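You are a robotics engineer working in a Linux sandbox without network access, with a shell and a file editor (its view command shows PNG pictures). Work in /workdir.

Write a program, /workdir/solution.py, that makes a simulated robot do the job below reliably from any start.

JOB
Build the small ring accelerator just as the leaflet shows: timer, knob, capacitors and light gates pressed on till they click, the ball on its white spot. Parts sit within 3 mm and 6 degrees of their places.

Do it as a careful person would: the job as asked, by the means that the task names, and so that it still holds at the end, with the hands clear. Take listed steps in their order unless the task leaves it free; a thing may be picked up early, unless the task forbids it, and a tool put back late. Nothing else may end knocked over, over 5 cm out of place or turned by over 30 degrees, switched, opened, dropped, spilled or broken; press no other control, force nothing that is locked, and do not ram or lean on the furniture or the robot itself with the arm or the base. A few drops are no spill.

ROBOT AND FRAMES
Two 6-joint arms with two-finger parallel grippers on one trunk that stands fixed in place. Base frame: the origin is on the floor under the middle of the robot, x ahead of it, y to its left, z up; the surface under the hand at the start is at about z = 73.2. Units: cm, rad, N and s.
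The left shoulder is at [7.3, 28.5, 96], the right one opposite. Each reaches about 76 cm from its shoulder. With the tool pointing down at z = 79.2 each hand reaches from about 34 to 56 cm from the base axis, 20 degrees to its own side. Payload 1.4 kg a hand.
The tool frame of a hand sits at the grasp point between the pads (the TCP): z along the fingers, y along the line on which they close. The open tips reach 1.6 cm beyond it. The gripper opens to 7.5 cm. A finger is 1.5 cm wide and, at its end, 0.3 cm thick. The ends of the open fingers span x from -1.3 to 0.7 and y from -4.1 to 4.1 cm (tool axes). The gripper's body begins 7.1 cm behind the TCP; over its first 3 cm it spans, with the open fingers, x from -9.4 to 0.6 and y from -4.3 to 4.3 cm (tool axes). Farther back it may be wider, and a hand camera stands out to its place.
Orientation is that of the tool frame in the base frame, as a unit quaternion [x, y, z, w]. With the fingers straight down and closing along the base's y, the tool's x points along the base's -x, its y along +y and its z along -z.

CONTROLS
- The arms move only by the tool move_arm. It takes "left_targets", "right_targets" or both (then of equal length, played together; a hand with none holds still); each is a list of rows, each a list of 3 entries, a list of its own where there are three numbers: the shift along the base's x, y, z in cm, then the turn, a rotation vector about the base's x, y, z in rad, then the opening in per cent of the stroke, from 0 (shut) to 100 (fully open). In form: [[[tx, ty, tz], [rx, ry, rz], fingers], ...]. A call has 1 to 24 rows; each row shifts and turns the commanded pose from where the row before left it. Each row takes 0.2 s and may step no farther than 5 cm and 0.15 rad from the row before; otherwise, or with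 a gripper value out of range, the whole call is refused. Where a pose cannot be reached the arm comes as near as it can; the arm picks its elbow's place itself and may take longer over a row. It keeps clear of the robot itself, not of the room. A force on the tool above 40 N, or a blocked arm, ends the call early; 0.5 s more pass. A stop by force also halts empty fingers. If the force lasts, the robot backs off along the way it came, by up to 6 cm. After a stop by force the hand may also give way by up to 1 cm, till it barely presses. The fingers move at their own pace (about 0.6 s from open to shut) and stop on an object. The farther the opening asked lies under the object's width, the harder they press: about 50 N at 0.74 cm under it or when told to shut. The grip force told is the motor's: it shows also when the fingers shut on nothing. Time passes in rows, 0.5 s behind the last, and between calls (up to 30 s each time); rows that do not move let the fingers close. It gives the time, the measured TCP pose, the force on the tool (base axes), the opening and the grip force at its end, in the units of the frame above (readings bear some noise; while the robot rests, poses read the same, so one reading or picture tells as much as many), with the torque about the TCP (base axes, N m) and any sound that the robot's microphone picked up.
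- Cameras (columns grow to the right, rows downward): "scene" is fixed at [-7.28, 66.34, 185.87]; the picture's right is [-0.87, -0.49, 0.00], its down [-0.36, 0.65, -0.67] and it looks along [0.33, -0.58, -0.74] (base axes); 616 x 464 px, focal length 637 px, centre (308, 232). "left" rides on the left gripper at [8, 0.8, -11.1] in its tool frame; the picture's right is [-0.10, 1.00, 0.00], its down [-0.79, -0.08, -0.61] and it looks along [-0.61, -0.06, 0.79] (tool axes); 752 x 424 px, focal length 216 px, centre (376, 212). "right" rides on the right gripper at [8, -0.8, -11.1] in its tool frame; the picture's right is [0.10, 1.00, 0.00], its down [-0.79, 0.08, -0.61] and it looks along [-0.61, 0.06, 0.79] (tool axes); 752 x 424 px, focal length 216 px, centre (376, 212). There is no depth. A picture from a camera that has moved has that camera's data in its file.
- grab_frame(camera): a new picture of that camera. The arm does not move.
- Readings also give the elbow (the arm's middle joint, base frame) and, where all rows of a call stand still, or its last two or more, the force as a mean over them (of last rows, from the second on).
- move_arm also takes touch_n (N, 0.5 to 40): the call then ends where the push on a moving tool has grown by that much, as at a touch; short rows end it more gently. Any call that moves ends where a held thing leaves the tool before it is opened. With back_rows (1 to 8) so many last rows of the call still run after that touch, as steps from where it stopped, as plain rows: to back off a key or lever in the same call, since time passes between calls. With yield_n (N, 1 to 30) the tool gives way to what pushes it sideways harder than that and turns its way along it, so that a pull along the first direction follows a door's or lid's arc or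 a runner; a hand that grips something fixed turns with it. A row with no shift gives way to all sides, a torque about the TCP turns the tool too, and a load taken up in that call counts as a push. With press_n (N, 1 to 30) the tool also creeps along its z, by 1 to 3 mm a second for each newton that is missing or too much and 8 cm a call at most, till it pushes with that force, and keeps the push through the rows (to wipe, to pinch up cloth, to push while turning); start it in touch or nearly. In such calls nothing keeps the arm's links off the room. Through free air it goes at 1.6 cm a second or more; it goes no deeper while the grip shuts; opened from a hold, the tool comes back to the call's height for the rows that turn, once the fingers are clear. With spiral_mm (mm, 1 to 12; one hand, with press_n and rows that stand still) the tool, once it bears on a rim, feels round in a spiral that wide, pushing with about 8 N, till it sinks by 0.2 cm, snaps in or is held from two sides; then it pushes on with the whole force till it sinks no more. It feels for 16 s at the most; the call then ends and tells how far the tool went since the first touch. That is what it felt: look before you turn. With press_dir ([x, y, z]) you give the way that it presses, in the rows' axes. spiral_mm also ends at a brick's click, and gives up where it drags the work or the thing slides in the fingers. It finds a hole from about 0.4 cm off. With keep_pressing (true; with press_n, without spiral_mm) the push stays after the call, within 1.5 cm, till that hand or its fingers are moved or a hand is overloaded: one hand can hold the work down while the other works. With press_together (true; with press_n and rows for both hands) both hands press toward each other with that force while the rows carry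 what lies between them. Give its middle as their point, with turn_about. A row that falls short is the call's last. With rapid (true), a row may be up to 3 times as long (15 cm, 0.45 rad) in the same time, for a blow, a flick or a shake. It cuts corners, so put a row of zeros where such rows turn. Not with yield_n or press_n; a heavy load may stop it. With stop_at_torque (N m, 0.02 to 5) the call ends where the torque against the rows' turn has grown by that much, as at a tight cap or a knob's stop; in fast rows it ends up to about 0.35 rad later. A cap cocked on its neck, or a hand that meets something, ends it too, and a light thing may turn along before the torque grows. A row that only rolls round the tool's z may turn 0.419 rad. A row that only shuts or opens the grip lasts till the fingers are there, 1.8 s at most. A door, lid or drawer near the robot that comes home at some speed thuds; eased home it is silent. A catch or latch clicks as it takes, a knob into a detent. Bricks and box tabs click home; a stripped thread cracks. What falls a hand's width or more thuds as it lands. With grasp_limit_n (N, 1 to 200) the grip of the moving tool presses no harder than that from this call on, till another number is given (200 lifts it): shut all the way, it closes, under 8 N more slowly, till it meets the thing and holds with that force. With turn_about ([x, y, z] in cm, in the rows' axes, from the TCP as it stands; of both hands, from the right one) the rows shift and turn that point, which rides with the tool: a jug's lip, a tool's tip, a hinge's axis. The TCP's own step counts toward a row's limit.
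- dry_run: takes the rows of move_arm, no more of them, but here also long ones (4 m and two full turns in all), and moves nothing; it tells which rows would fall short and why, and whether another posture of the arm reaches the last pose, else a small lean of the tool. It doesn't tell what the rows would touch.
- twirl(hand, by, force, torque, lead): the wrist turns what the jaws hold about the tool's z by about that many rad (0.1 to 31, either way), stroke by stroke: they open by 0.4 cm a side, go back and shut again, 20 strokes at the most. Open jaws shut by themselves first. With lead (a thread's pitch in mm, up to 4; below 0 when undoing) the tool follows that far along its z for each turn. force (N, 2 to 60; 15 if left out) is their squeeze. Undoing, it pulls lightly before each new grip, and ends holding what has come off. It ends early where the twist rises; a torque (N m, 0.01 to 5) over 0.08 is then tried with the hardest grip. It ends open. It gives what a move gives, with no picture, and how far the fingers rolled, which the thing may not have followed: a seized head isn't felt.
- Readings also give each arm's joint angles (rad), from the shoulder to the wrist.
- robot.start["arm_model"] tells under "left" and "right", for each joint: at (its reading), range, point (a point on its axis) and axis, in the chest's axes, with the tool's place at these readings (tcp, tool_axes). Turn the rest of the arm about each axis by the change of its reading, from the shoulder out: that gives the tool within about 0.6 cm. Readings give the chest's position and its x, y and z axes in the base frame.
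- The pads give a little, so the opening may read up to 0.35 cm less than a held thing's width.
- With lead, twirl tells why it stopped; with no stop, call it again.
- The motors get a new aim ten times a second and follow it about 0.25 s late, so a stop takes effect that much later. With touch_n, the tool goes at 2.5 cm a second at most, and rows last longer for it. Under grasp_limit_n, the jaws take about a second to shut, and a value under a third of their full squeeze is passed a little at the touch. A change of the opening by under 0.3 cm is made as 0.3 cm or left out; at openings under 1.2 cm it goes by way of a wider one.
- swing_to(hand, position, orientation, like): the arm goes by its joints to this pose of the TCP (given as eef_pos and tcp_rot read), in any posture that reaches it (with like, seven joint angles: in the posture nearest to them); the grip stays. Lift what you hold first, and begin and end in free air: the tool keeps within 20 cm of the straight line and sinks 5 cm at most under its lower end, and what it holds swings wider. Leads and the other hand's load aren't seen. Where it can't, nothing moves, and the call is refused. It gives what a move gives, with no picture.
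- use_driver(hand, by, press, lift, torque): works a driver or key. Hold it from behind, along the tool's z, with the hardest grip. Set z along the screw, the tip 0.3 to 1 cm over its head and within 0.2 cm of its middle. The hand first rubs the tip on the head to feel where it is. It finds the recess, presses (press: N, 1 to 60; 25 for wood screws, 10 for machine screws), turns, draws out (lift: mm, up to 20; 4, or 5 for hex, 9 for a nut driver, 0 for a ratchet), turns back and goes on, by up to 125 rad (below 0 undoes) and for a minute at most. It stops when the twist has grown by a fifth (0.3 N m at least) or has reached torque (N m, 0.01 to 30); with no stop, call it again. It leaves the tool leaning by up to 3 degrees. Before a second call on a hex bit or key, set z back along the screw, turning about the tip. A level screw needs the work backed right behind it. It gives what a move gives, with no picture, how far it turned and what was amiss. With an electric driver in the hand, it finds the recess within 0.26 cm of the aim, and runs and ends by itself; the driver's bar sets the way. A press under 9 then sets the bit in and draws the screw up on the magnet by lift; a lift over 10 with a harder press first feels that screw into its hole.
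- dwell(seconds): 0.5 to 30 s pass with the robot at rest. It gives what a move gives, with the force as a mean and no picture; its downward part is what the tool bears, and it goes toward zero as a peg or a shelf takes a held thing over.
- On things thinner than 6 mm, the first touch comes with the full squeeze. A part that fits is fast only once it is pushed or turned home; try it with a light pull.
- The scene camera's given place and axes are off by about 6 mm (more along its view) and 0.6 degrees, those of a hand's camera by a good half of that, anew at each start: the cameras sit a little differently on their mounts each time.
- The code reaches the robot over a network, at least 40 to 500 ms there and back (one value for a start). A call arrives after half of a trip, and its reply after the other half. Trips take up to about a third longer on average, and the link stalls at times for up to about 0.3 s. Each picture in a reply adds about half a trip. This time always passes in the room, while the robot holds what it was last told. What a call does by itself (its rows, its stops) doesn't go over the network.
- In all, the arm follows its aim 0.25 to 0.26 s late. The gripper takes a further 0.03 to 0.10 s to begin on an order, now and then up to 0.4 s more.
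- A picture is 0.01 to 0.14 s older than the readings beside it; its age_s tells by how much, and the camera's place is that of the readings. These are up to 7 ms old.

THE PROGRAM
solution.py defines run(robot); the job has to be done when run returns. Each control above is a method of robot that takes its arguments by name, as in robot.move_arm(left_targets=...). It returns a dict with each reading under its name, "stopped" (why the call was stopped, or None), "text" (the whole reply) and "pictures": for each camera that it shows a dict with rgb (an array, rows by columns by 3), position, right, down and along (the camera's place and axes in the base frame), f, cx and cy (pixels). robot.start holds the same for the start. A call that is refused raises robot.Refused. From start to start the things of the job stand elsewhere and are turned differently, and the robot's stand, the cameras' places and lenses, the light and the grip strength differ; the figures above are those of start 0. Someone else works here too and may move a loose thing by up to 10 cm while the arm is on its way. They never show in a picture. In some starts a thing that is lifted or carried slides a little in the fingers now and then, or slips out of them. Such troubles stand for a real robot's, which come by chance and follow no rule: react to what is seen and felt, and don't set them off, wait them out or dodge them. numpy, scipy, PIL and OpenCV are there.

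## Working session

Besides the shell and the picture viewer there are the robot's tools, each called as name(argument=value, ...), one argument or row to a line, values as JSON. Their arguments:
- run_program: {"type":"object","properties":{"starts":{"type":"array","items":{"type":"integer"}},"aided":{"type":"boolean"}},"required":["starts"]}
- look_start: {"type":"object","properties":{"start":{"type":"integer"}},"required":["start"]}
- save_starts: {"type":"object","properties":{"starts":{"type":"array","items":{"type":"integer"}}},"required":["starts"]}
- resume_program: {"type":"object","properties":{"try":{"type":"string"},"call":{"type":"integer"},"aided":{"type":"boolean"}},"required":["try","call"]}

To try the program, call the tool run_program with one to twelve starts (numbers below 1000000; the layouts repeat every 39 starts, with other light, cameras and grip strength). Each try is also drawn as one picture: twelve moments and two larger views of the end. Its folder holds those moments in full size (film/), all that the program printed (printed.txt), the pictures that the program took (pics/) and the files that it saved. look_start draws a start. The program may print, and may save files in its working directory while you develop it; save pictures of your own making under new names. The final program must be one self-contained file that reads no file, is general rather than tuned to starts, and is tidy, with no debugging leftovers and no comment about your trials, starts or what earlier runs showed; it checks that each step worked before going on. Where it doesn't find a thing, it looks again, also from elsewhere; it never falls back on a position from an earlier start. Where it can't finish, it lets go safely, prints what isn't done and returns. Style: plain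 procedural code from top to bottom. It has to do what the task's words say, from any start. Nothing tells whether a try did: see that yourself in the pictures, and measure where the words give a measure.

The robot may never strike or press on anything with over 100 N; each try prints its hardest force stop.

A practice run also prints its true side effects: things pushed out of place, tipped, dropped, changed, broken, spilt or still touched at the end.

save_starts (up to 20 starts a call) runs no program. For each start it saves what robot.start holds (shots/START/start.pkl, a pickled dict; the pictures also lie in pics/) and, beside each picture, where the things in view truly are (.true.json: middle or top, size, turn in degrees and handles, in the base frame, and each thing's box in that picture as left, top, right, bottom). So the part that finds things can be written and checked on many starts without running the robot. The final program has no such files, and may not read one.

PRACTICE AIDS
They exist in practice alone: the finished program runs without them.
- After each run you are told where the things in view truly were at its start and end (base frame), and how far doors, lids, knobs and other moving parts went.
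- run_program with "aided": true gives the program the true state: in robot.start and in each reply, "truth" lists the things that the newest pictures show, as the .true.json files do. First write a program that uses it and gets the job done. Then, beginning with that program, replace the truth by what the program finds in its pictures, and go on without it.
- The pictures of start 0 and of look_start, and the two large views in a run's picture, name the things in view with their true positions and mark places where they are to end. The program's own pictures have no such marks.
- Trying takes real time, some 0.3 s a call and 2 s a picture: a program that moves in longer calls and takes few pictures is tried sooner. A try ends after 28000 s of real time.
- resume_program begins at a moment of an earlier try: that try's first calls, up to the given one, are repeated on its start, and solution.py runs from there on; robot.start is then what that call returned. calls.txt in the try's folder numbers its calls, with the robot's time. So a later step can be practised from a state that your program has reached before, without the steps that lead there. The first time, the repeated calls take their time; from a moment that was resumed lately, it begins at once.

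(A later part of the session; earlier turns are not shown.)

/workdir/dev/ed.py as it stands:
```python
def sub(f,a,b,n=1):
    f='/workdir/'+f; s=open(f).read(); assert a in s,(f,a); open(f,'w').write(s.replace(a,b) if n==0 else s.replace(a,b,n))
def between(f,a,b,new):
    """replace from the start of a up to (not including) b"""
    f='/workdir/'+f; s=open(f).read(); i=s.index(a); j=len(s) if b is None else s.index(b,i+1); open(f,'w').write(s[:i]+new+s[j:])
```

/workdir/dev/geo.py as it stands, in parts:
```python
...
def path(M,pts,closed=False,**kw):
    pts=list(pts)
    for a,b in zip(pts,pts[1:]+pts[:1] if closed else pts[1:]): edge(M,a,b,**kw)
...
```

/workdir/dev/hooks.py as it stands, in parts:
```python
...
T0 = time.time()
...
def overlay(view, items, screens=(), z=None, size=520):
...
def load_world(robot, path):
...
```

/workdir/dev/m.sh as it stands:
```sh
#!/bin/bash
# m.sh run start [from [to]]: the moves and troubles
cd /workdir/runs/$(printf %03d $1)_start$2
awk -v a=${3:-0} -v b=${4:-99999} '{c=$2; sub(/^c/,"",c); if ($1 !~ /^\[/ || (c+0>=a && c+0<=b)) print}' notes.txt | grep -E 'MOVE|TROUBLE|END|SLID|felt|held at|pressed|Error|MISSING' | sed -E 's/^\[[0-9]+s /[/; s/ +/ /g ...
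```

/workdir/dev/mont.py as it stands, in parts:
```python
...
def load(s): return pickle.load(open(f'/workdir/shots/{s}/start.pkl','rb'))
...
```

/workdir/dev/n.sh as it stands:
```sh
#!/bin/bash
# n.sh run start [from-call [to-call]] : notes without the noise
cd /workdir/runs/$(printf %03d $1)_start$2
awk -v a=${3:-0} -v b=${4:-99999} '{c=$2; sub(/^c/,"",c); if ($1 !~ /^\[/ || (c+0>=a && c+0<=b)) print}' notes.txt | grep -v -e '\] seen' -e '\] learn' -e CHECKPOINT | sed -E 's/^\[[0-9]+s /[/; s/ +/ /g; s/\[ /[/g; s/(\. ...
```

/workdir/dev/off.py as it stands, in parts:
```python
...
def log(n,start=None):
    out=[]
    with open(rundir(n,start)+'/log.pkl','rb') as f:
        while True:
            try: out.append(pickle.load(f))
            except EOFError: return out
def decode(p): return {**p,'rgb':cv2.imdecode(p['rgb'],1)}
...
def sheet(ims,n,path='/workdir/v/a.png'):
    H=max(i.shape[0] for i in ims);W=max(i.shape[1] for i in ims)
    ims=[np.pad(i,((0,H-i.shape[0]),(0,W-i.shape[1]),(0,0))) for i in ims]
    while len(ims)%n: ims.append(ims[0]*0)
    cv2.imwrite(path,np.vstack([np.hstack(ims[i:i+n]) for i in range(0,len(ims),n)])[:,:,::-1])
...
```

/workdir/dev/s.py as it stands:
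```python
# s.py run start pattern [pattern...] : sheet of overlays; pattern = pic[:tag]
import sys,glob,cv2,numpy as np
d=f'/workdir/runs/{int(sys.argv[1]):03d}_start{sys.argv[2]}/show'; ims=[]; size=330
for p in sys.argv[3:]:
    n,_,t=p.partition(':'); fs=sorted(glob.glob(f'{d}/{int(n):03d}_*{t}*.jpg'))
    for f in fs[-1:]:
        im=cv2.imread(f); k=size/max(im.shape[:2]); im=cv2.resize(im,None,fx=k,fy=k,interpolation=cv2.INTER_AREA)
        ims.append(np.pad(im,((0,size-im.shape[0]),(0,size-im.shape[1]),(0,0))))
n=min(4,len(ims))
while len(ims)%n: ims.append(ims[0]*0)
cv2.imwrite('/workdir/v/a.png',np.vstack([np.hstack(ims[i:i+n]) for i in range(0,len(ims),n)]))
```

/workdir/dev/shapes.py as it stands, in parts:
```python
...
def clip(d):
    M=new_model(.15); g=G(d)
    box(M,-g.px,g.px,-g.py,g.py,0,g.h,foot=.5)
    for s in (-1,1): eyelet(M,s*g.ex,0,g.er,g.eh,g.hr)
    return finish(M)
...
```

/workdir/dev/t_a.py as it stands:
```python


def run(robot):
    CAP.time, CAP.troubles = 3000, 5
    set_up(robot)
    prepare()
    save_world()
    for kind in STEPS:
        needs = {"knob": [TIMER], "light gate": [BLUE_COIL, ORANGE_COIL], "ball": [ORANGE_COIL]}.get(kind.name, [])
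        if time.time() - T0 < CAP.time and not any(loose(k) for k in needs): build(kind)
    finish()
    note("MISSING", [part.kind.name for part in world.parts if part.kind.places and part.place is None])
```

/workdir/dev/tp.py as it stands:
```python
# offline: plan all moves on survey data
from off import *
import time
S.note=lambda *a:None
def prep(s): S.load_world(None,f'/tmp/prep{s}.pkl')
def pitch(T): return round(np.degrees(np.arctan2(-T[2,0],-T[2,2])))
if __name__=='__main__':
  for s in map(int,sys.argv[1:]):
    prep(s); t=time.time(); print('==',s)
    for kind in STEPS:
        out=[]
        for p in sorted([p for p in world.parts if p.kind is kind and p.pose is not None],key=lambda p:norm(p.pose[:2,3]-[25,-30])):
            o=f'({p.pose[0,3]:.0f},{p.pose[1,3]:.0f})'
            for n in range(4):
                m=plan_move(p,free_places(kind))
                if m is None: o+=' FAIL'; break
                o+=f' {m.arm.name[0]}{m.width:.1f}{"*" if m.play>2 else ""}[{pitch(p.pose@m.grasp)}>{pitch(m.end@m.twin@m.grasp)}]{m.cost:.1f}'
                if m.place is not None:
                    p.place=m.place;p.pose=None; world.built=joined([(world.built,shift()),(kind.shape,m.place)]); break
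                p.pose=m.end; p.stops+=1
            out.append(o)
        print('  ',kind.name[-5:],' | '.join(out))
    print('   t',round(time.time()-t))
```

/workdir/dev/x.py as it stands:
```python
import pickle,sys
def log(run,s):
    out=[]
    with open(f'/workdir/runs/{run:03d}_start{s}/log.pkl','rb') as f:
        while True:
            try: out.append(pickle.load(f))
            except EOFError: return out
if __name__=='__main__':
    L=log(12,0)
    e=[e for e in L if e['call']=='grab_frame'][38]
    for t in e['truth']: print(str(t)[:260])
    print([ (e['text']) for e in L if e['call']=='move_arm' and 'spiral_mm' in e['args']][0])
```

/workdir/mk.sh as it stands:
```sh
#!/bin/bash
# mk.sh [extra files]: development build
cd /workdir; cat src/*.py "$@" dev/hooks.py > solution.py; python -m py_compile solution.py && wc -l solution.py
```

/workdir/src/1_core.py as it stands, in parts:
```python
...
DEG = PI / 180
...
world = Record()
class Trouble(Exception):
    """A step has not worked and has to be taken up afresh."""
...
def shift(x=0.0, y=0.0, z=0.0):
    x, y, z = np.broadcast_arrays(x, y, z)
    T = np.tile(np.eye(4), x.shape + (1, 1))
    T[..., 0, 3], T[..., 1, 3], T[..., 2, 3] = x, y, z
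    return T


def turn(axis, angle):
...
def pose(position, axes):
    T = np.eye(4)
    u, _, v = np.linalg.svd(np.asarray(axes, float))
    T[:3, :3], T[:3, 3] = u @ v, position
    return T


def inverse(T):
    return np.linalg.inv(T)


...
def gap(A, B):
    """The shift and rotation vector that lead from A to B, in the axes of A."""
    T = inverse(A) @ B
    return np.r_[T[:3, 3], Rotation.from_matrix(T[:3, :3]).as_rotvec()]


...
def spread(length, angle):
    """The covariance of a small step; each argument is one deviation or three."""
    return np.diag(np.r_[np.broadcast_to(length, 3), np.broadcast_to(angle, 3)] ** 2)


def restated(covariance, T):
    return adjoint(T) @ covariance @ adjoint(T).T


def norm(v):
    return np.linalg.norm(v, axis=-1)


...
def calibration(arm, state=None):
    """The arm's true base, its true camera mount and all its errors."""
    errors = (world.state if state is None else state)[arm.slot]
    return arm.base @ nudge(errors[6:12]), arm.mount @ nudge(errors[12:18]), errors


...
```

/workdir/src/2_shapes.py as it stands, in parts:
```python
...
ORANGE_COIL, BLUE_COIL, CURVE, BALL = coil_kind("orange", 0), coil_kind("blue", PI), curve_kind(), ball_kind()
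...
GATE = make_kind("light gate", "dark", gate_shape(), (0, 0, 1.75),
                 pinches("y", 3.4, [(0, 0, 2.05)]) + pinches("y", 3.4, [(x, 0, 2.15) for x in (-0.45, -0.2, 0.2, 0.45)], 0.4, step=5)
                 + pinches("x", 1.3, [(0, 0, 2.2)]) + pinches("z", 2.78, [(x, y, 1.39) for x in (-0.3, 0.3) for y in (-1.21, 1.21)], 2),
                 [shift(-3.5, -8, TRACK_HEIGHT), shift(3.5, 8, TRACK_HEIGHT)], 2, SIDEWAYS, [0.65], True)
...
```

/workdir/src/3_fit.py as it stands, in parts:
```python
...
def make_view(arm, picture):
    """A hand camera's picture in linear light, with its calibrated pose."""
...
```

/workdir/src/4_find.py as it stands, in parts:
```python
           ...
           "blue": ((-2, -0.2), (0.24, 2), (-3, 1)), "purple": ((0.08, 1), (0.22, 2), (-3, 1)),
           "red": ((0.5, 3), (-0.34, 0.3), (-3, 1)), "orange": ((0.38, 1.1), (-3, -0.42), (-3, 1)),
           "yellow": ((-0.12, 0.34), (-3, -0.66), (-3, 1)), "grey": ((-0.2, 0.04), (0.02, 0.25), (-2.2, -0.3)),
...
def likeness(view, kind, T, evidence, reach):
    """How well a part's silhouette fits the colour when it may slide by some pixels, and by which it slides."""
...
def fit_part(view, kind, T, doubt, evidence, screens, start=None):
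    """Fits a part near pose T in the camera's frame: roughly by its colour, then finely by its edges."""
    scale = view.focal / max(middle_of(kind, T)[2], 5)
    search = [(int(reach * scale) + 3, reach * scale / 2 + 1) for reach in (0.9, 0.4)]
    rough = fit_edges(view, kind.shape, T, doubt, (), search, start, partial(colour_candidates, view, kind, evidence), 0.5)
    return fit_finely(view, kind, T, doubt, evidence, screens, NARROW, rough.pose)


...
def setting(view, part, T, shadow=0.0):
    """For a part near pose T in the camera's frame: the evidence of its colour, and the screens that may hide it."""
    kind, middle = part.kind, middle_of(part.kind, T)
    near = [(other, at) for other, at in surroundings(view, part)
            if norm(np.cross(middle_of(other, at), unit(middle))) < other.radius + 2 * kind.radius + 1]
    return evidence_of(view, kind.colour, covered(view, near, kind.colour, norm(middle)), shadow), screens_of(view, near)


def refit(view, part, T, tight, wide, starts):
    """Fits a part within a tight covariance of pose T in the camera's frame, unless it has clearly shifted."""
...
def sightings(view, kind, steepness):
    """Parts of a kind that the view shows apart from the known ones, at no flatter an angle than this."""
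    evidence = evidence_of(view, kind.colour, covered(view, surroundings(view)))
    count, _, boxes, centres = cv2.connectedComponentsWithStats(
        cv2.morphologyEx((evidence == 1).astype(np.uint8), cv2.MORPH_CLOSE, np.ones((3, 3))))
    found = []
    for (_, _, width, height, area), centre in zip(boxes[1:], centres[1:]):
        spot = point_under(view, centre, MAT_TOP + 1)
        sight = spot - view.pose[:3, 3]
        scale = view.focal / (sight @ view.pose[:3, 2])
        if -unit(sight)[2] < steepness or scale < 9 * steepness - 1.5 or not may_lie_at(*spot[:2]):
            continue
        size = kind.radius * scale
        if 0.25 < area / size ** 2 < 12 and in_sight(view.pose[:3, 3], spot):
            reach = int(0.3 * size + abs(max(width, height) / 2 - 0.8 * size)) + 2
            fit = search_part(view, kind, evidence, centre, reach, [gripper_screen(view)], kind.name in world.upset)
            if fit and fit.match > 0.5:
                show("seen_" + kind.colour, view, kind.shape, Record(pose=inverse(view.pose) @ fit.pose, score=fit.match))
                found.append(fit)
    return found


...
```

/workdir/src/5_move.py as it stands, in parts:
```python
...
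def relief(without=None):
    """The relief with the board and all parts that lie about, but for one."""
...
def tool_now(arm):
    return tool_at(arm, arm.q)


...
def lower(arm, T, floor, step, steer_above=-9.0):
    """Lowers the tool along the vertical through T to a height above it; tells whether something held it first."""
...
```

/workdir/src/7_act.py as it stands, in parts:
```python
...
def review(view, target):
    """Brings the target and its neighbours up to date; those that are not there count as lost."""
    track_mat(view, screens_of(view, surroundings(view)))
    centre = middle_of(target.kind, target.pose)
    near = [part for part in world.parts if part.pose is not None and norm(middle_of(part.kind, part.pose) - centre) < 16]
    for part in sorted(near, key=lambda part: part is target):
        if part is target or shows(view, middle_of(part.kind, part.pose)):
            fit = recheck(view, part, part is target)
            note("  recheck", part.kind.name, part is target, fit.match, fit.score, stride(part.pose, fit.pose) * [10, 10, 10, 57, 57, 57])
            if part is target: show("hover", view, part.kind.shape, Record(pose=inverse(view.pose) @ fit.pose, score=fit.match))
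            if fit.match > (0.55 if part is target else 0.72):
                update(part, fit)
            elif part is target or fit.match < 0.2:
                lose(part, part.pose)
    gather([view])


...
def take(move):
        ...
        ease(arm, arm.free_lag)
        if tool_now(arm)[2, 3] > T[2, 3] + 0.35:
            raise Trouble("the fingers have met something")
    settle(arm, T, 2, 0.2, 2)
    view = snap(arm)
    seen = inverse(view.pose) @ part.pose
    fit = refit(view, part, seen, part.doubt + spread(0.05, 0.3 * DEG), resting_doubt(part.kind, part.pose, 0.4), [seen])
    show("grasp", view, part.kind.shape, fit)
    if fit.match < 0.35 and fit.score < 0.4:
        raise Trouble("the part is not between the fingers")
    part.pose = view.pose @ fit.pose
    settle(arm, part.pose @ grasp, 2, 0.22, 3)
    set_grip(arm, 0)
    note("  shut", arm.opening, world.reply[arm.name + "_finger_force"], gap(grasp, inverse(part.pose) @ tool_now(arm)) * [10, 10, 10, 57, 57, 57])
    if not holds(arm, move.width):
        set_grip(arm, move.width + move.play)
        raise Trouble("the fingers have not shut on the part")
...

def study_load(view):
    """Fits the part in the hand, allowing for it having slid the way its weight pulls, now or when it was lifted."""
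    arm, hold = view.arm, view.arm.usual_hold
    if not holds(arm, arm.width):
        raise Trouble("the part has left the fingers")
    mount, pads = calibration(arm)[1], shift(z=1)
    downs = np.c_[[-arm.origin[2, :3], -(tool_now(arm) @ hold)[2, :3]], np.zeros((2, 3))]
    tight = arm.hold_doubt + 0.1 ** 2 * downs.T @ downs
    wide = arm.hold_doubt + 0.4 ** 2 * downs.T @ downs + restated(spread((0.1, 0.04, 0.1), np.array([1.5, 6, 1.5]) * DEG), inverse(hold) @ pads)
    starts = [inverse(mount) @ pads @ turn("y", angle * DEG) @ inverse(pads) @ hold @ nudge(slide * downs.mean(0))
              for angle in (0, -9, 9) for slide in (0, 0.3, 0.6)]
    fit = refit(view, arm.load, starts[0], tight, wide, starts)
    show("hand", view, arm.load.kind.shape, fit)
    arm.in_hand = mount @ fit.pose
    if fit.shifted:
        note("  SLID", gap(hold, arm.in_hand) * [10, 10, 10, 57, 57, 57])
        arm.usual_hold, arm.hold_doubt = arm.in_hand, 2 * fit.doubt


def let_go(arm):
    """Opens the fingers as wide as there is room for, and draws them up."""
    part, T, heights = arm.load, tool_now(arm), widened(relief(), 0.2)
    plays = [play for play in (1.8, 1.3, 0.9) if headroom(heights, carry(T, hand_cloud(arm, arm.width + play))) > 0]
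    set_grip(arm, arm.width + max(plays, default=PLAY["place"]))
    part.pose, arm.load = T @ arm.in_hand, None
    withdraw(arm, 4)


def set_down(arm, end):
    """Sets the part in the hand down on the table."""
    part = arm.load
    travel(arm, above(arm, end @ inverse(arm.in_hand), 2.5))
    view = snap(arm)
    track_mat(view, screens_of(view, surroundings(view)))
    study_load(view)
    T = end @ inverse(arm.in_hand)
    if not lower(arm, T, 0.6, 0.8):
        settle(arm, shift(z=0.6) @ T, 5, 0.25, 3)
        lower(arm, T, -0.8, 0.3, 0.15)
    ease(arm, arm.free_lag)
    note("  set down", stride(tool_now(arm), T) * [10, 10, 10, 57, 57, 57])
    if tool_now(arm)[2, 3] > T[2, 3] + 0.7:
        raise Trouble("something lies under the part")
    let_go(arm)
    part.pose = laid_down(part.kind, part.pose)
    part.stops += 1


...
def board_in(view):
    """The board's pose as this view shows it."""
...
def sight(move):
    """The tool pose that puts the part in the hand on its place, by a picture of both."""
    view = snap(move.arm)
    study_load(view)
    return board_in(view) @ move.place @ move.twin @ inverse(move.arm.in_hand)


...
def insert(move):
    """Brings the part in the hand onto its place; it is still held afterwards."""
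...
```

```bash
cd /workdir/dev; cat > h2.py <<'EOF'
# h2.py run start:pic ... : kept and free fits, and the evidence
from off import *
run=int(sys.argv[1]); ims=[]
for a in sys.argv[2:]:
    s,n=map(int,a.split(':')); L=log(run,s); G=[e for e in L[1:] if e['call']=='grab_frame']; e=G[n-1]
    k=n-1
    while k>0 and any(x['load'] is not None for x in G[k-1]['world']['arms']) : k-=1
    first=[x for x in G[k]['world']['arms'] if x['load'] is not None][0]
    S.load_world(None,e['world']); arm=[a for a in world.arms if a.load is not None][0]
    arm.usual_hold=arm.in_hand=first['usual_hold']; arm.hold_doubt=first['hold_doubt']
    v=make_view(arm,decode(e['pictures'][arm.name])); kind=arm.load.kind; back=inverse(calibration(arm)[1]); T0=back@arm.usual_hold
    print(a,k+1,end=' '); study_load(v)
    im=overlay(v,[(kind.shape,T0),(kind.shape,back@arm.in_hand)],size=330)
    ev=setting(v,arm.load,T0,0.5)[0]; v.light=np.dstack([ev**2.2]*3)
    ims.append(np.vstack([im,overlay(v,[(kind.shape,T0),(kind.shape,back@arm.in_hand)],size=330)]))
sheet(ims,4)
EOF
python h2.py 13 45:66 55:37 55:65 58:67 58:85 2:29 39:54 39:65 | cut -c1-150
```

```text
45:66 62 [0s c398 p66]    refit 0.77 0.7 [-0.25  0.04 -3.62  0.06  0.41  0.03] free 0.0 [-4.95  0.34 -3.83  0.38 12.82  0.14]
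[0s c398 p66]   SLID [-4.95  0.34 -3.83  0.38 12.82  0.14]
55:37 31 [1s c158 p37]    refit 0.74 0.6 [ 0.16 -0.57 -0.07 -0.45 -0.27  0.04] free 0.21 [-0.31  2.94  1.49  7.95  0.51  0.1 ]
[1s c158 p37]   SLID [-0.31  2.94  1.49  7.95  0.51  0.1 ]
55:65 61 [1s c392 p65]    refit 0.67 0.8 [ 0.19 -0.24 -0.28  0.03 -0.34  0.09] free 0.01 [ 0.27  0.68 -0.01  6.59 -0.15  0.54]
[1s c392 p65]   SLID [ 0.27  0.68 -0.01  6.59 -0.15  0.54]
58:67 65 [1s c374 p67]    refit 0.79 0.68 [-0.28  0.17  1.45  0.05 -0.64  0.26] free 0.15 [-1.58  0.35  2.92 -0.2   5.41  0.05]
[1s c374 p67]   SLID [-1.58  0.35  2.92 -0.2   5.41  0.05]
58:85 77 [2s c536 p85]    refit 0.8 0.78 [ 0.03 -0.05  0.47 -0.06  0.87  0.02] free -0.03 [-4.65  0.17  1.75 -0.42  8.76 -0.3 ]
2:29 29 [2s c85 p29]    refit 0.84 0.76 [ 2.62 -0.29  0.29 -0.17  0.05  0.17] free 0.04 [ 1.68  0.12 -0.87 -0.15  8.21  0.16]
[2s c85 p29]   SLID [ 1.68  0.12 -0.87 -0.15  8.21  0.16]
39:54 52 [3s c257 p54]    refit 0.29 0.43 [-0.26  0.13 -0.2   0.62  0.37  0.69] free 0.2 [-0.54  1.08 12.35  1.78  0.83 -0.03]
[3s c257 p54]   SLID [-0.54  1.08 12.35  1.78  0.83 -0.03]
39:65 65 [3s c317 p65]    refit 0.68 0.31 [-0.25 -0.1  -0.76  0.33  0.07  0.61] free 0.5 [ 0.17 -0.19 -8.11 -0.2  -1.7   0.02]
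[3s c317 p65]   SLID [ 0.17 -0.19 -8.11 -0.2  -1.7   0.02]
```

View /workdir/v/a.png

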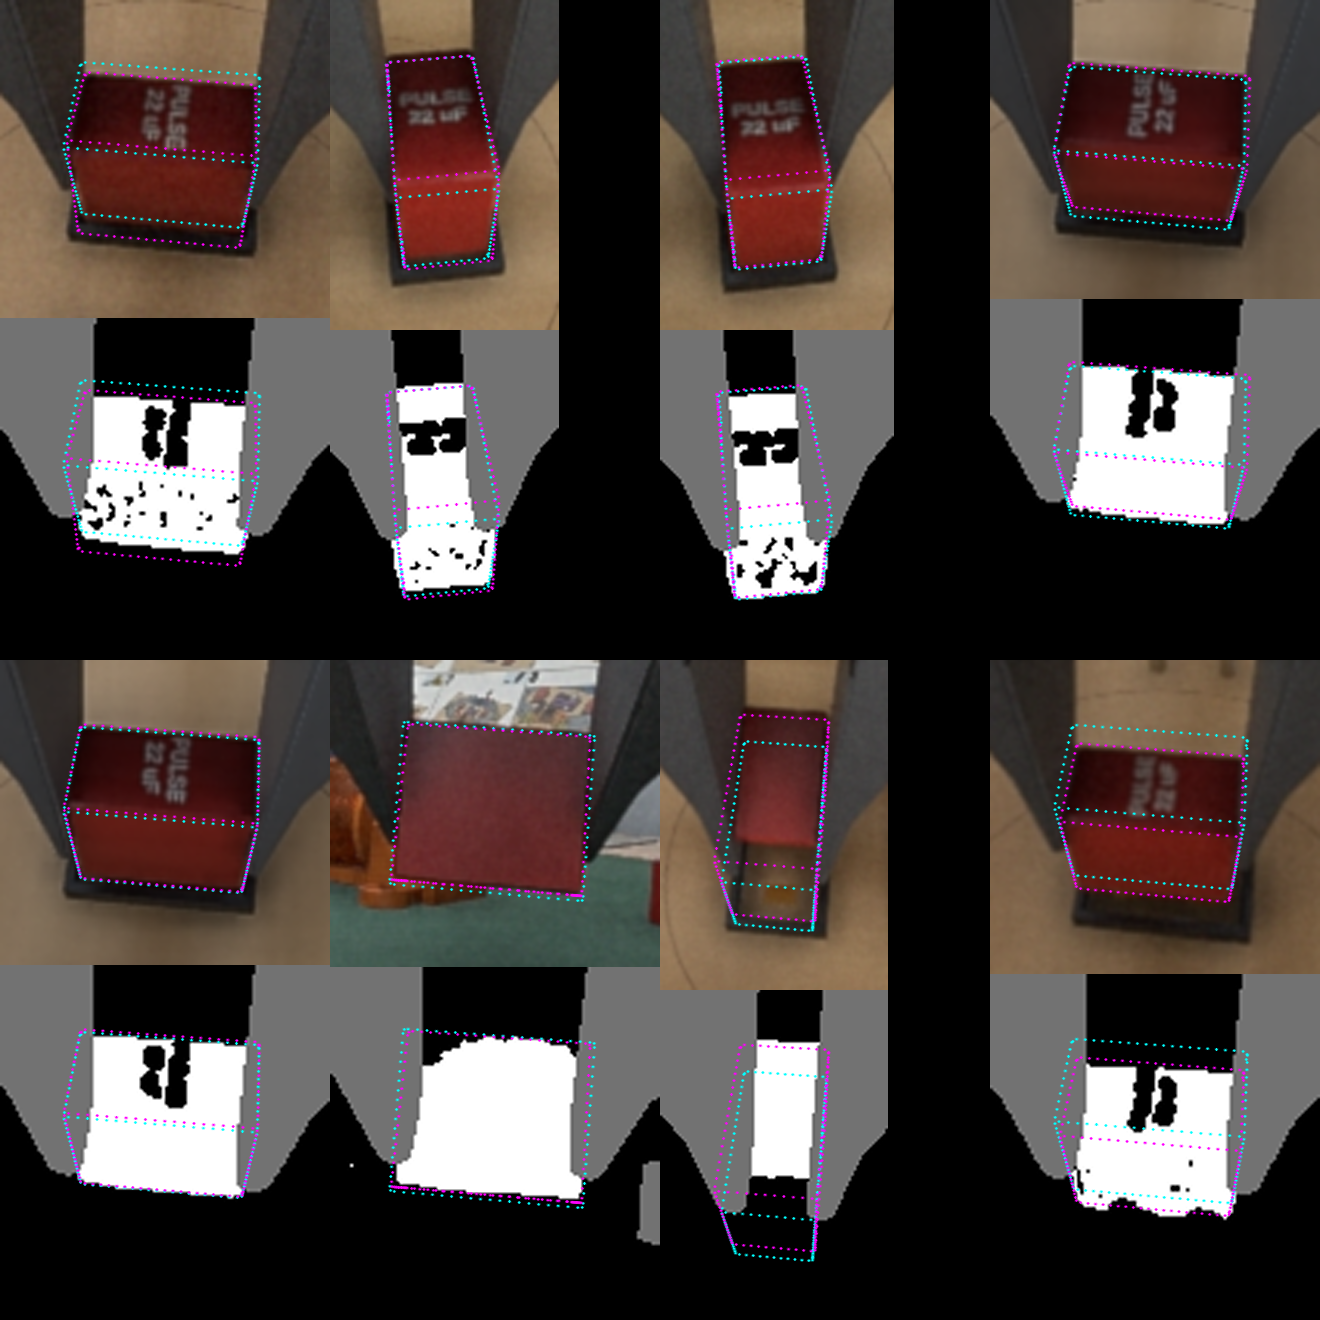

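```bash
cd /workdir; dev/n.sh 13 39 225 262 | grep -v -e lower -e settle -e rise | cut -c1-150; python - <<'EOF'
import sys; sys.path.insert(0,'dev')
from x import log
L=log(13,39); G=[e for e in L[1:] if e['call']=='grab_frame']
for n in range(48,57):
    print(n,[(t['centre'],t['yaw'],t['tilt'],t['size']) for t in G[n-1]['truth'] if 'capac' in t['name']])
EOF
python dev/s.py 13 39 49:hand 50:hover 51:grasp 52:hover 52:hand 53:grasp 53:hand 54:hand
```

```text
[c228 p49] set down [-2.6 0.8 1.4 -0.8 1.4 0.8]
[c232 p49] MOVE capacitor right [24.2 -56.3 74.9 ] 2.2 1.0 to [40.7 -26. 74.2 ] True 0.6 [-0.0 0.1 -0.9]
[c234 p50] recheck orange coil False 0.6 0.5 [13.0 -5.5 0.0 -0. -0.3 -2.2]
[c234 p50] recheck light gate False 0.8 0.7 [-0.4 -0.3 0.0 0.1 -0.2 3.1]
[c234 p50] recheck capacitor True 0.8 0.8 [-1.4 1.4 -0.1 -0.2 -0.2 -0.3]
[c238 p51] refit 0.8 0.8 [0.1 -0.1 -0.6 -0.1 0.2 0.4] free -0.1 [0.1 -0.1 -0.5 -0.1 0.2 0.6]
[c239 p51] shut 2.1 49.8 [0.9 -0.2 -0.5 -0.2 0.2 0.3]
[c241 p52] refit 0.5 0.7 [-0.2 -0.7 1.0 -0.4 0.1 0.1] free -0.1 [-0.2 -1. 0.8 -0.6 0.1 0.1]
[c244 p53] refit 0.5 0.7 [-0.2 -0.8 1.1 -0.4 0.2 0.1] free -0.1 [-0.2 -1.0 0.8 -0.6 0.2 0.0]
[c250 p53] held at [0.8 0.5 -5.7 0.0 -0.5 -0.0] False
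[c251 p53] circled 0.3 [2.1 0.2 -5.7 0.1 -0.0 -0.0] lag [8.3 0.8 -3.4] [-1.7 1. 1.9]
[c252 p53] circled 0.4 [0.0 0.0 -6.7 0.1 -0.1 -0.0] lag [8.3 0.9 -4.4] [1.2 0.1 1.7]
[c253 p53] circled 0.5 [0.9 -0.6 -6.3 0.1 -0.1 -0.0] lag [9.3 0.2 -3.1] [-3.5 -0.4 0.5]
[c254 p53] circled 0.7 [0.0 -0.1 -6.9 -0.1 0.2 0.2 ] lag [9.3 0.1 -4. ] [-0.1 -0.5 1.6]
[c255 p53] circled 0.8 [-1.3 0.0 -7.1 0.0 0.1 0.3] lag [8.0 0.2 -3.7] [0. 0.5 2. ]
[c255 p53] felt [-1.3 0.0 -7.1 0.0 0.1 0.3] False [0. 0.5 2. ]
[c257 p54] refit 0.3 0.4 [-0.3 0.2 0.1 0.7 0.3 0.4] free 0.0 [-0.6 0.1 8.2 2.9 0.5 -0.2]
[c257 p54] SLID [-0.6 0.1 8.2 2.9 0.5 -0.2]
[c257 p54] stuck [1.5 0.2 -14.4 0.2 -3.8 0.6]
[c260 p55] refit 0.3 0.5 [-0.0 -0.1 2.6 -0.1 -0.0 -0.2] free -0.1 [0.1 0.9 2.3 6.8 -0.2 0.2]
48 [([17.3, -82.4, 74.3], 170.0, 90, [2.2, 4.0, 3.4])]
49 [([23.0, -57.0, 77.7], -150.0, 2, [2.2, 4.0, 3.4])]
50 [([23.6, -56.6, 74.9], -152.0, 0, [2.2, 4.0, 3.4])]
51 [([23.6, -56.6, 74.9], -152.0, 0, [2.2, 4.0, 3.4])]
52 [([40.8, -26.5, 78.1], -93.0, 0, [2.2, 4.0, 3.4])]
53 [([40.5, -26.4, 77.2], -94.0, 1, [2.2, 4.0, 3.4])]
54 [([42.0, -26.5, 76.9], -94.0, 62, [2.2, 4.0, 3.4])]
55 [([41.9, -26.5, 76.9], -93.0, 59, [2.2, 4.0, 3.4])]
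56 [([42.2, -26.5, 77.0], -93.0, 59, [2.2, 4.0, 3.4])]
```

View /workdir/v/a.png

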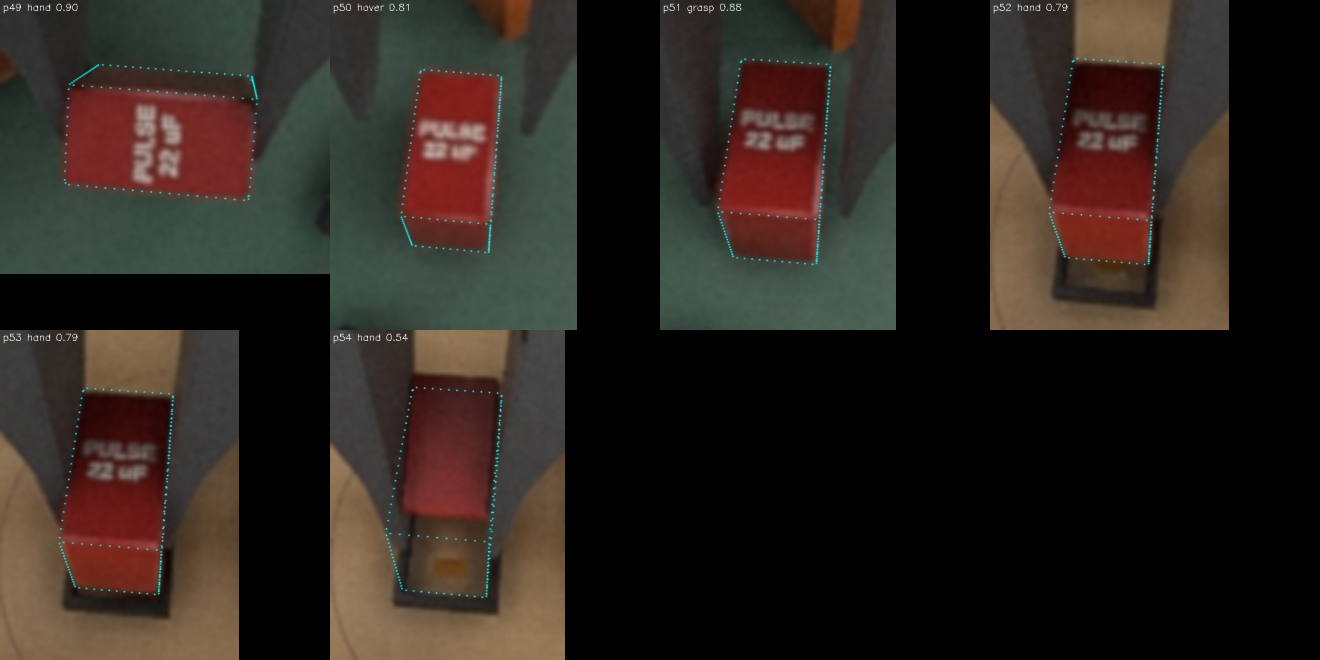

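```bash
cd /workdir/dev; cat > e1.py <<'EOF'
from ed import *
sub('src/4_find.py','"red": ((0.5, 3), (-0.34, 0.3), (-3, 1))','"red": ((0.5, 3), (-0.46, 0.3), (-3, 1))')
sub('src/4_find.py','if fit and fit.match > 0.5:','if fit and fit.match > 0.5 and fit.score > 0.3:')
sub('src/7_act.py','if fit.match > (0.55 if part is target else 0.72):','if fit.match > (0.55 if part is target else 0.72) and fit.score > 0.25:')
sub('src/7_act.py','if fit.match < 0.35 and fit.score < 0.4:','if fit.match < 0.35 and fit.score < 0.4 or fit.score < 0.2:')
# --- wide in-hand search
sub('src/7_act.py','''    fit = refit(view, arm.load, starts[0], tight, wide, starts)
''','''    fit = refit(view, arm.load, starts[0], tight, wide, starts)
    if fit.match < 0.5:
        fit = swung_fit(view, fit)
''')
sub('src/7_act.py','''def study_load(view):''','''def swung_fit(view, fit):
    """A clearly better fit of the part in the hand, swung far round between the pads, if there is one."""
    arm, kind = view.arm, view.arm.load.kind
    pads = inverse(calibration(arm)[1]) @ shift(z=0.8)
    evidence, screens = setting(view, arm.load, fit.pose, 0.5)
    poses = [pads @ shift(x, 0, z) @ turn("y", angle * DEG) @ shift(z=-0.8) @ arm.usual_hold
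             for angle in range(-90, 91, 15) for x in (-0.7, 0, 0.7) for z in (-0.7, 0, 0.7)]
    for T in sorted(poses, key=lambda T: -likeness(view, kind, T, evidence, 3)[0])[:6]:
        doubt = restated(spread((0.4, 0.04, 0.4), np.array([1.5, 10, 1.5]) * DEG), inverse(T) @ pads)
        other = fit_part(view, kind, T, doubt, evidence, screens)
        if other.match > 0.6 and other.merit > fit.merit + (0 if fit.match > 0.6 else 0.25):
            fit, other.shifted = other, True
    return fit


def study_load(view):''')
sub('src/7_act.py','''def let_go(arm):''','''def tool_for(arm, end):
    """The tool pose that brings the part in the hand to a pose close by."""
    T = end @ inverse(arm.in_hand)
    if norm(gap(tool_now(arm), T)[3:]) > 20 * DEG:
        raise Trouble("the part has turned in the fingers")
    return T


def let_go(arm):''')
sub('src/7_act.py','''    T = end @ inverse(arm.in_hand)
    if not lower(arm, T, 0.6, 0.8):''','''    T = tool_for(arm, end)
    if not lower(arm, T, 0.6, 0.8):''')
sub('src/7_act.py','return board_in(view) @ move.place @ move.twin @ inverse(move.arm.in_hand)','return tool_for(move.arm, board_in(view) @ move.place @ move.twin)')
EOF
python e1.py; cd ..; ./mk.sh dev/t_a.py; cd dev; cat > e2.py <<'EOF'
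from ed import *
sub('dev/h.py',"run=int(sys.argv[1]);","""M=collections.defaultdict(list); _r=S.refit
def rf(v,p,*a): f=_r(v,p,*a); M[p.kind.name].append((f.match,f.score)); return f
S.refit=rf
run=int(sys.argv[1]);""")
open('h.py','a').write("\nfor k,m in M.items(): print(k,len(m),'match',np.percentile([x[0] for x in m],[0,5,50]),'score',np.percentile([x[1] for x in m],[0,5,50]))\n")
EOF
python e2.py; python h.py 13 45 55 58 2 7 > /tmp/a.txt & python h.py 13 39 40 42 44 > /tmp/b.txt; wait; cat /tmp/a.txt /tmp/b.txt
```

```text
2407 solution.py
45 p77 capac SLID [ 0. -0.  0. -1. -2.  1.]; p116 timer err [-0.2 -0.2 23.4]
55 p35 capac err [-0.   1.2 -4.9]; p36 capac err [-0.2 -0.4 -4.3]; p37 capac SLID [-0.  3.  1.  8.  1.  0.]; p38 capac err [-0.6  2.5 -2.5]; p40 capac SLID [ 0. -4.  1. -6. -1.  1.]; p65 capac SLID [ 0.  1. -0.  7. -0.  1.]; p67 capac SLID [0. 2. 0. 7. 0. 0.]; p87 capac SLID [-0. -0. -1. -5.  0.  0.]; p105 NO BOARD; p106 NO BOARD; p112 NO BOARD; p113 NO BOARD; p121 NO BOARD; p122 NO BOARD
58 p67 capac SLID [-2.  0.  3. -0.  5.  0.]; p74 capac SLID [ 0. -0. -2.  0. -5. -0.]; p81 capac SLID [ 1. -0.  2. -1. -4. -1.]; p83 capac SLID [-0.  0.  1. -0. -0. -0.]; p85 capac SLID [-1.  0.  3.  0. -2.  0.]; p85 capac err [ 3.1 -0.3  4.1]
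2 p29 capac SLID [ 2.  0. -1. -0.  8.  0.]; p123 track SLID [ 1. -1.  1.  0.  0.  3.]
7 p33 capac SLID [ 1.  1. -6.  2. -1. -0.]; p50 capac SLID [-0. -1. -0.  3. -0. -0.]; p87 capac SLID [-0. -1. -0.  2. -0.  0.]; p150 track SLID [ 1. -0. -0.  0.  1.  4.]; p155 track SLID [ 1.  2.  1.  2. -1.  3.]
capacitor 108 mean [-0.22  0.27 -1.43  0.8 ] sd [0.63 0.66 1.14 0.02] min score 0.76
timer 1 mean [-0.17 -0.18 23.35  0.73] sd [0. 0. 0. 0.] min score 0.73
blue coil 23 mean [-0.13 -0.3   0.18  0.73] sd [0.37 0.36 0.96 0.04] min score 0.65
orange coil 7 mean [ 0.89 -0.21 -0.51  0.67] sd [0.63 0.36 0.69 0.05] min score 0.62
capacitor 269 match [0.55 0.72 0.78] score [0.57 0.7  0.85]
timer 29 match [0.69 0.72 0.79] score [0.69 0.71 0.78]
knob 7 match [0.51 0.53 0.62] score [0.72 0.73 0.78]
blue coil 27 match [0.58 0.59 0.73] score [0.54 0.55 0.78]
orange coil 12 match [0.78 0.78 0.82] score [0.5  0.58 0.75]
track curve 11 match [0.78 0.79 0.84] score [0.58 0.6  0.67]
39 p54 capac SLID [ -0. -26.  23. -94.   0.  -1.]; p54 capac err [-0.3 -9.1  1.5]; p55 capac err [ 0.  -9.4  0.7]; p56 capac err [ 0.1 -8.7  1.1]; p57 capac err [-0.1 -9.6  0.7]; p58 capac err [ 0.1 -8.4  1.3]; p59 capac err [ 0.1 -9.   1.2]; p65 capac SLID [ 0. -0. -8. -0. -2.  0.]; p65 NO BOARD; p134 track SLID [ 1. -1.  1. -0.  0.  5.]; p148 track SLID [ 1.  0.  1. -0. -0. -5.]; p159 track SLID [ 1. -0. -0.  0.  0.  5.]
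40 p27 capac SLID [ 1.  0.  0. -0. -4.  1.]; p90 timer SLID [-1.  1. -6.  1.  1. -0.]; p139 track SLID [ 1. -0. -0. -0. -0.  5.]
42 p79 capac SLID [ 1. -0. -7. -0. -1. -0.]; p87 timer err [ 0.6 -0.3 22.9]; p106 track SLID [ 1. -1. -0. -0.  0.  4.]
44 p85 capac SLID [ 0. -0.  1. -0. -3.  0.]; p97 capac SLID [ 1. -0. -1. -0. -0. -0.]; p109 NO BOARD; p111 NO BOARD
capacitor 73 mean [-0.13 -0.43 -1.04  0.76] sd [0.5  2.67 1.05 0.03] min score 0.71
blue coil 6 mean [-0.37  0.03 -1.32  0.73] sd [0.52 0.5  0.24 0.04] min score 0.67
orange coil 7 mean [ 0.65  0.15 -0.39  0.71] sd [0.63 0.51 0.58 0.03] min score 0.64
timer 1 mean [ 0.64 -0.31 22.9   0.78] sd [0. 0. 0. 0.] min score 0.78
lock clip 6 mean [ 0.33 -0.17 -0.82  0.74] sd [0.29 0.49 0.92 0.02] min score 0.71
capacitor 184 match [0.34 0.69 0.76] score [0.52 0.72 0.88]
timer 14 match [0.7  0.73 0.78] score [0.7  0.7  0.77]
knob 9 match [0.44 0.48 0.62] score [0.66 0.68 0.75]
blue coil 6 match [0.66 0.66 0.68] score [0.75 0.76 0.8 ]
orange coil 8 match [0.68 0.69 0.74] score [0.71 0.71 0.74]
track curve 34 match [0.72 0.74 0.79] score [0.37 0.4  0.7 ]
lock clip 7 match [0.79 0.8  0.81] score [0.75 0.76 0.81]
```

```bash
cd /workdir; dev/m.sh 13 39 300 345; dev/n.sh 13 39 312 325 | head -20; grep -h "meet the robot" runs/01[123]_start*/notes.txt | cut -c1-420 | head -5; for s in 1 15; do ls shots/$s; done; ls runs/013_start40/cp | head -2
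```

```text
[c302 p61] TROUBLE in recovery something lies under the part
[c306 p62] MOVE capacitor right [28.1 10.3] 4.0 1.0 to [40.7 -26.0] True 0.8
[c317 p65] SLID [0.4 -0.1 -7.7 -0.2 -1.7 -0.0]
[c327 p66] held at [-1. -0.9 -2.6]
[c330 p66] pressed True [-0.6 -0.5 4.2]
[c336 p67] MOVE capacitor right [25.2 -58.2] 4.0 1.0 to [26.8 -57.1] False 12.1
[c340 p69] MOVE capacitor right [25. -57.7] 2.2 1.0 to [28.3 -55.0] False 9.3
[c312 p63] lower [1.1 1.6 -2.2 0.3 -0.0 0.1] lag [-0.8 1.5 -4.7] [-0.4 -1.1 0.6]
[c314 p64] refit 0.8 0.7 [0.0 -1.1 -0.7 0.0 0.2 0.0] free -0.1 [0.1 -1.3 -0.7 0.0 0.2 -0.0]
[c315 p64] shut 3.9 49.5 [-0.3 0.3 -0.5 -0.5 0.1 -0.0]
[c317 p65] refit 0.5 0.2 [-0.1 -0.1 -0.2 0.3 0.1 0.3] free 0.4 [0.4 -0.1 -7.7 -0.2 -1.7 -0.0]
[c317 p65] SLID [0.4 -0.1 -7.7 -0.2 -1.7 -0.0]
[c317 p65] settle [2.3 -3.8 6.9 1.5 -0.3 -0.7]
[c318 p65] lower [1.6 0.0 -15.4 0.2 -0.4 -0.3 ] lag [0. 0. 0.] [-0.4 0.2 -0.6]
[c319 p65] lower [-0.6 -0.1 -13.9 -0.1 0.3 -0.0] lag [-0.6 -0.0 -2.4] [3.2 0.5 -1.5]
[c321 p66] refit 0.6 0.8 [-0.4 -0.0 -0.8 -0. 0. 0.1] free -0.1 [-0.5 -0.0 -1.0 -0.0 0.0 0.2]
[c321 p66] settle [-0.3 -1.8 -0.5 -0.1 0.2 -0.5]
[c322 p66] lower [-0.1 -0.4 -8.5 -0.0 -0.4 0.1] lag [0. 0. 0.] [-2.6 -0.4 0.5]
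[c323 p66] lower [-0.4 -0.5 -6.2 0.1 0. -0.0] lag [-0.4 -0.5 -0.7] [-0.1 -1.4 0.7]
[c324 p66] lower [-0.4 -0.9 -4.3 -0.3 0.0 0.0] lag [-0.9 -1.5 -1.8] [1.1 0.7 0.7]
[c325 p66] lower [-0.1 -0.8 -2.6 -0.3 0.1 -0.0] lag [-1.1 -2.3 -3.1 ] [0.2 1.7 2.6]
[111s c41 p18] TEXT ["left hand out of reach, approached as far as the arm can: row 5 (row 5: the arm would meet the robot's body; short by 1.1 cm and 0.017 rad)"]
[220s c84 p36] TEXT ["left hand out of reach, approached as far as the arm can: row 5 (row 5: the arm would meet the robot's body; short by 0.9 cm and 0.017 rad)"]
[330s c127 p54] TEXT ["left hand out of reach, approached as far as the arm can: row 5 (row 5: the arm would meet the robot's body; short by 0.9 cm and 0.017 rad)"]
pics
start.pkl
pics
start.pkl
0051.pkl
0075.pkl
```

```bash
cd /workdir/dev; cp ../runs/013_start40/cp/0051.pkl /tmp/prep1.pkl; cat > x9.py <<'EOF'
from tp import *
import json
for s,kind,near in ((1,CURVE,(19,12)),(15,GATE,(69,-65))):
    prep(s); p=min([p for p in world.parts if p.kind is kind and p.pose is not None],key=lambda p:norm(p.pose[:2,3]-near))
    print(s,p.pose.round(2),world.mat,[ (o.kind.name,o.pose[:2,3].round()) for o in world.parts if o is not p and o.pose is not None and norm(o.pose[:2,3]-p.pose[:2,3])<16], [sp[:2,3] for sp in world.spools])
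    h=relief()
    im=((h-73).clip(0,8)*30).astype(np.uint8)[::-1,::-1]
    cv2.imwrite(f'/tmp/r{s}.png',im[50:500,100:1000])
cv2.imwrite('/workdir/v/a.png',np.vstack([cv2.imread('/tmp/r1.png'),cv2.imread('/tmp/r15.png')]))
for s in range(20):
    f=glob.glob(f'/workdir/shots/{s}/pics/*scene.true.json')+glob.glob(f'/workdir/shots/{s}/*scene*.true.json')
    if not f: continue
    t=json.load(open(f[0])); t=t['things'] if isinstance(t,dict) else t
    t=[x for x in t if any(k in x['name'] for k in ('curve','clip','gate','capac','timer','knob','coil','ball'))]
    c=np.array([x.get('centre',x.get('middle')) for x in t]); d=np.minimum(np.hypot(c[:,0]-6,c[:,1]-30),np.hypot(c[:,0]-6,c[:,1]+30))
    print(s,len(t),'nearest',t[c[:,0].argmin()]['name'][:12],c[c[:,0].argmin(),:2],'farthest',t[d.argmax()]['name'][:12],d.max().round())
EOF
python x9.py
```

```text
1 [[ 1.   -0.04 -0.01 19.13]
 [ 0.04  1.    0.   11.9 ]
 [ 0.01 -0.    1.   73.1 ]
 [ 0.    0.    0.    1.  ]] [np.float64(15.418413996393856), np.float64(54.23841399639386), np.float64(-69.51276119492859), np.float64(30.32723880507142)] [('track curve', array([31., 10.])), ('lock clip', array([22., 24.]))] [array([ 71., -59.]), array([72.5, 22. ])]
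15 [[ -0.     0.96  -0.29  69.25]
 [ -0.    -0.29  -0.96 -64.54]
 [ -1.    -0.     0.    73.64]
 [  0.     0.     0.     1.  ]] [np.float64(27.629049381752072), np.float64(66.44904938175208), np.float64(-69.21586653376008), np.float64(30.62413346623992)] [('timer', array([ 64., -54.])), ('green disc', array([ 59., -61.]))] [array([ 83.5, -58. ]), array([84.5, 22.5])]
0 15 nearest light gate [ 22.2 -50.2] farthest running ball 65.0
1 15 nearest track curve [19.5 11.8] farthest lock clip 67.0
2 15 nearest lock clip [23.9 22.9] farthest running ball 63.0
3 15 nearest lock clip [22.6 -0.1] farthest lock clip 58.0
4 15 nearest track curve [23.9  3.7] farthest track curve 59.0
5 15 nearest track curve [30.4 14.4] farthest light gate 71.0
6 15 nearest lock clip [19.8 36.1] farthest track curve 55.0
7 15 nearest track curve [26.8  6.2] farthest light gate 63.0
8 15 nearest blue coil st [ 19.3 -37.3] farthest lock clip 60.0
9 15 nearest lock clip [29.5 28.4] farthest running ball 64.0
10 15 nearest running ball [ 17. -63.] farthest light gate 60.0
11 15 nearest lock clip [18.4 21.1] farthest light gate 62.0
12 15 nearest lock clip [18.1 10.8] farthest running ball 62.0
13 15 nearest blue coil st [ 21.  -64.6] farthest light gate 56.0
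14 15 nearest lock clip [24.  14.9] farthest running ball 65.0
15 15 nearest lock clip [29.1 27.9] farthest light gate 72.0
16 15 nearest track curve [30.5 30.7] farthest lock clip 67.0
17 15 nearest lock clip [17.5 16.1] farthest track curve 53.0
18 15 nearest light gate [ 20.4 -59.1] farthest lock clip 54.0
19 15 nearest lock clip [19.8 13.9] farthest light gate 71.0
```

View /workdir/v/a.png

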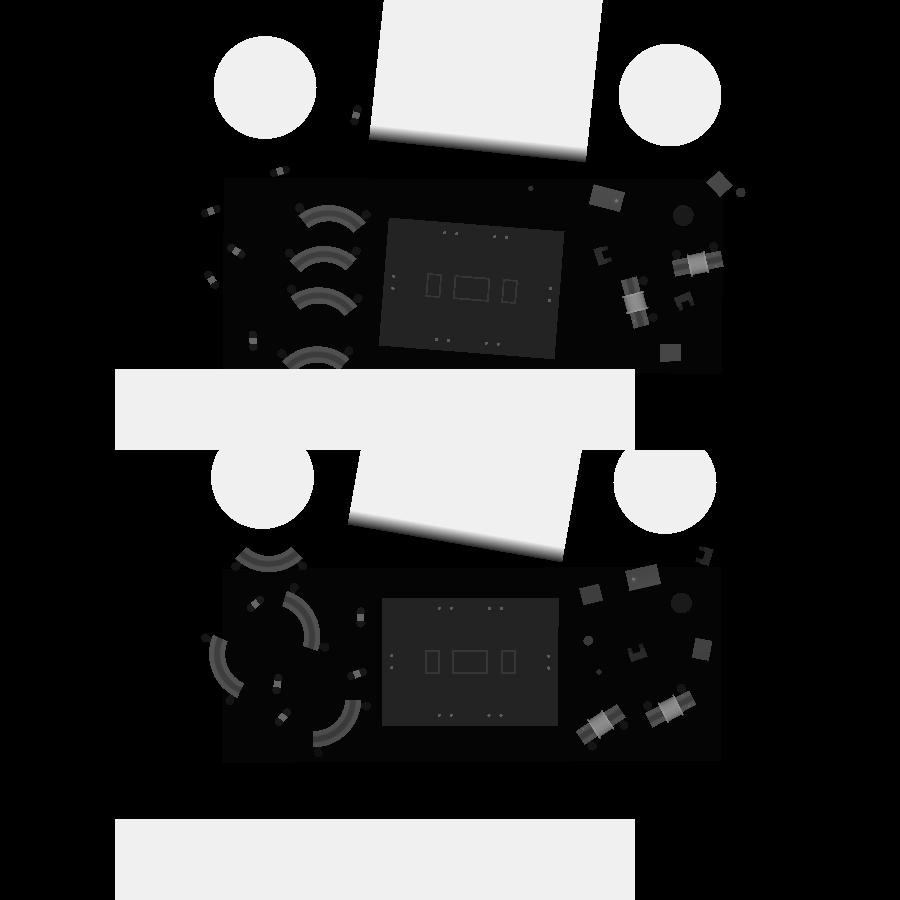

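```bash
cd /workdir; cat > solution.py <<'EOF'
import numpy as np, re
def run(robot):
    p0=np.array(robot.start['right_eef_pos'])
    def probe(a,b,yaw,tag=''):
        w=np.array([38,-25,100.])
        rows=[[(w-p0).tolist(),[0,0,0],30],[(np.array(a)-w).tolist(),[0,0,float(np.radians(yaw))],30],[(np.array(b,float)-a).tolist(),[0,0,0],30]]
        t=robot.dry_run(right_targets=rows)['text']
        print(tag,a,b,yaw,'|',t[:330].replace('\n',' '))
    for z in (75,80,85,88,90,92,94):
        probe([32,8,z],[8,8,z],0)
    for z in (75,80,85):
        probe([32,8,z],[8,8,z],90)
    for z in (75,80,85):
        probe([32,8,z],[8,8,z],170)
    for y in (-8,0,18): probe([32,y,100],[4,y,100],90)
    probe([14,8,100],[14,8,80],90)
    for z in (75,80,86): probe([10,-75,z],[10,-40,z],-90)
EOF
```

```text
(no output)
```

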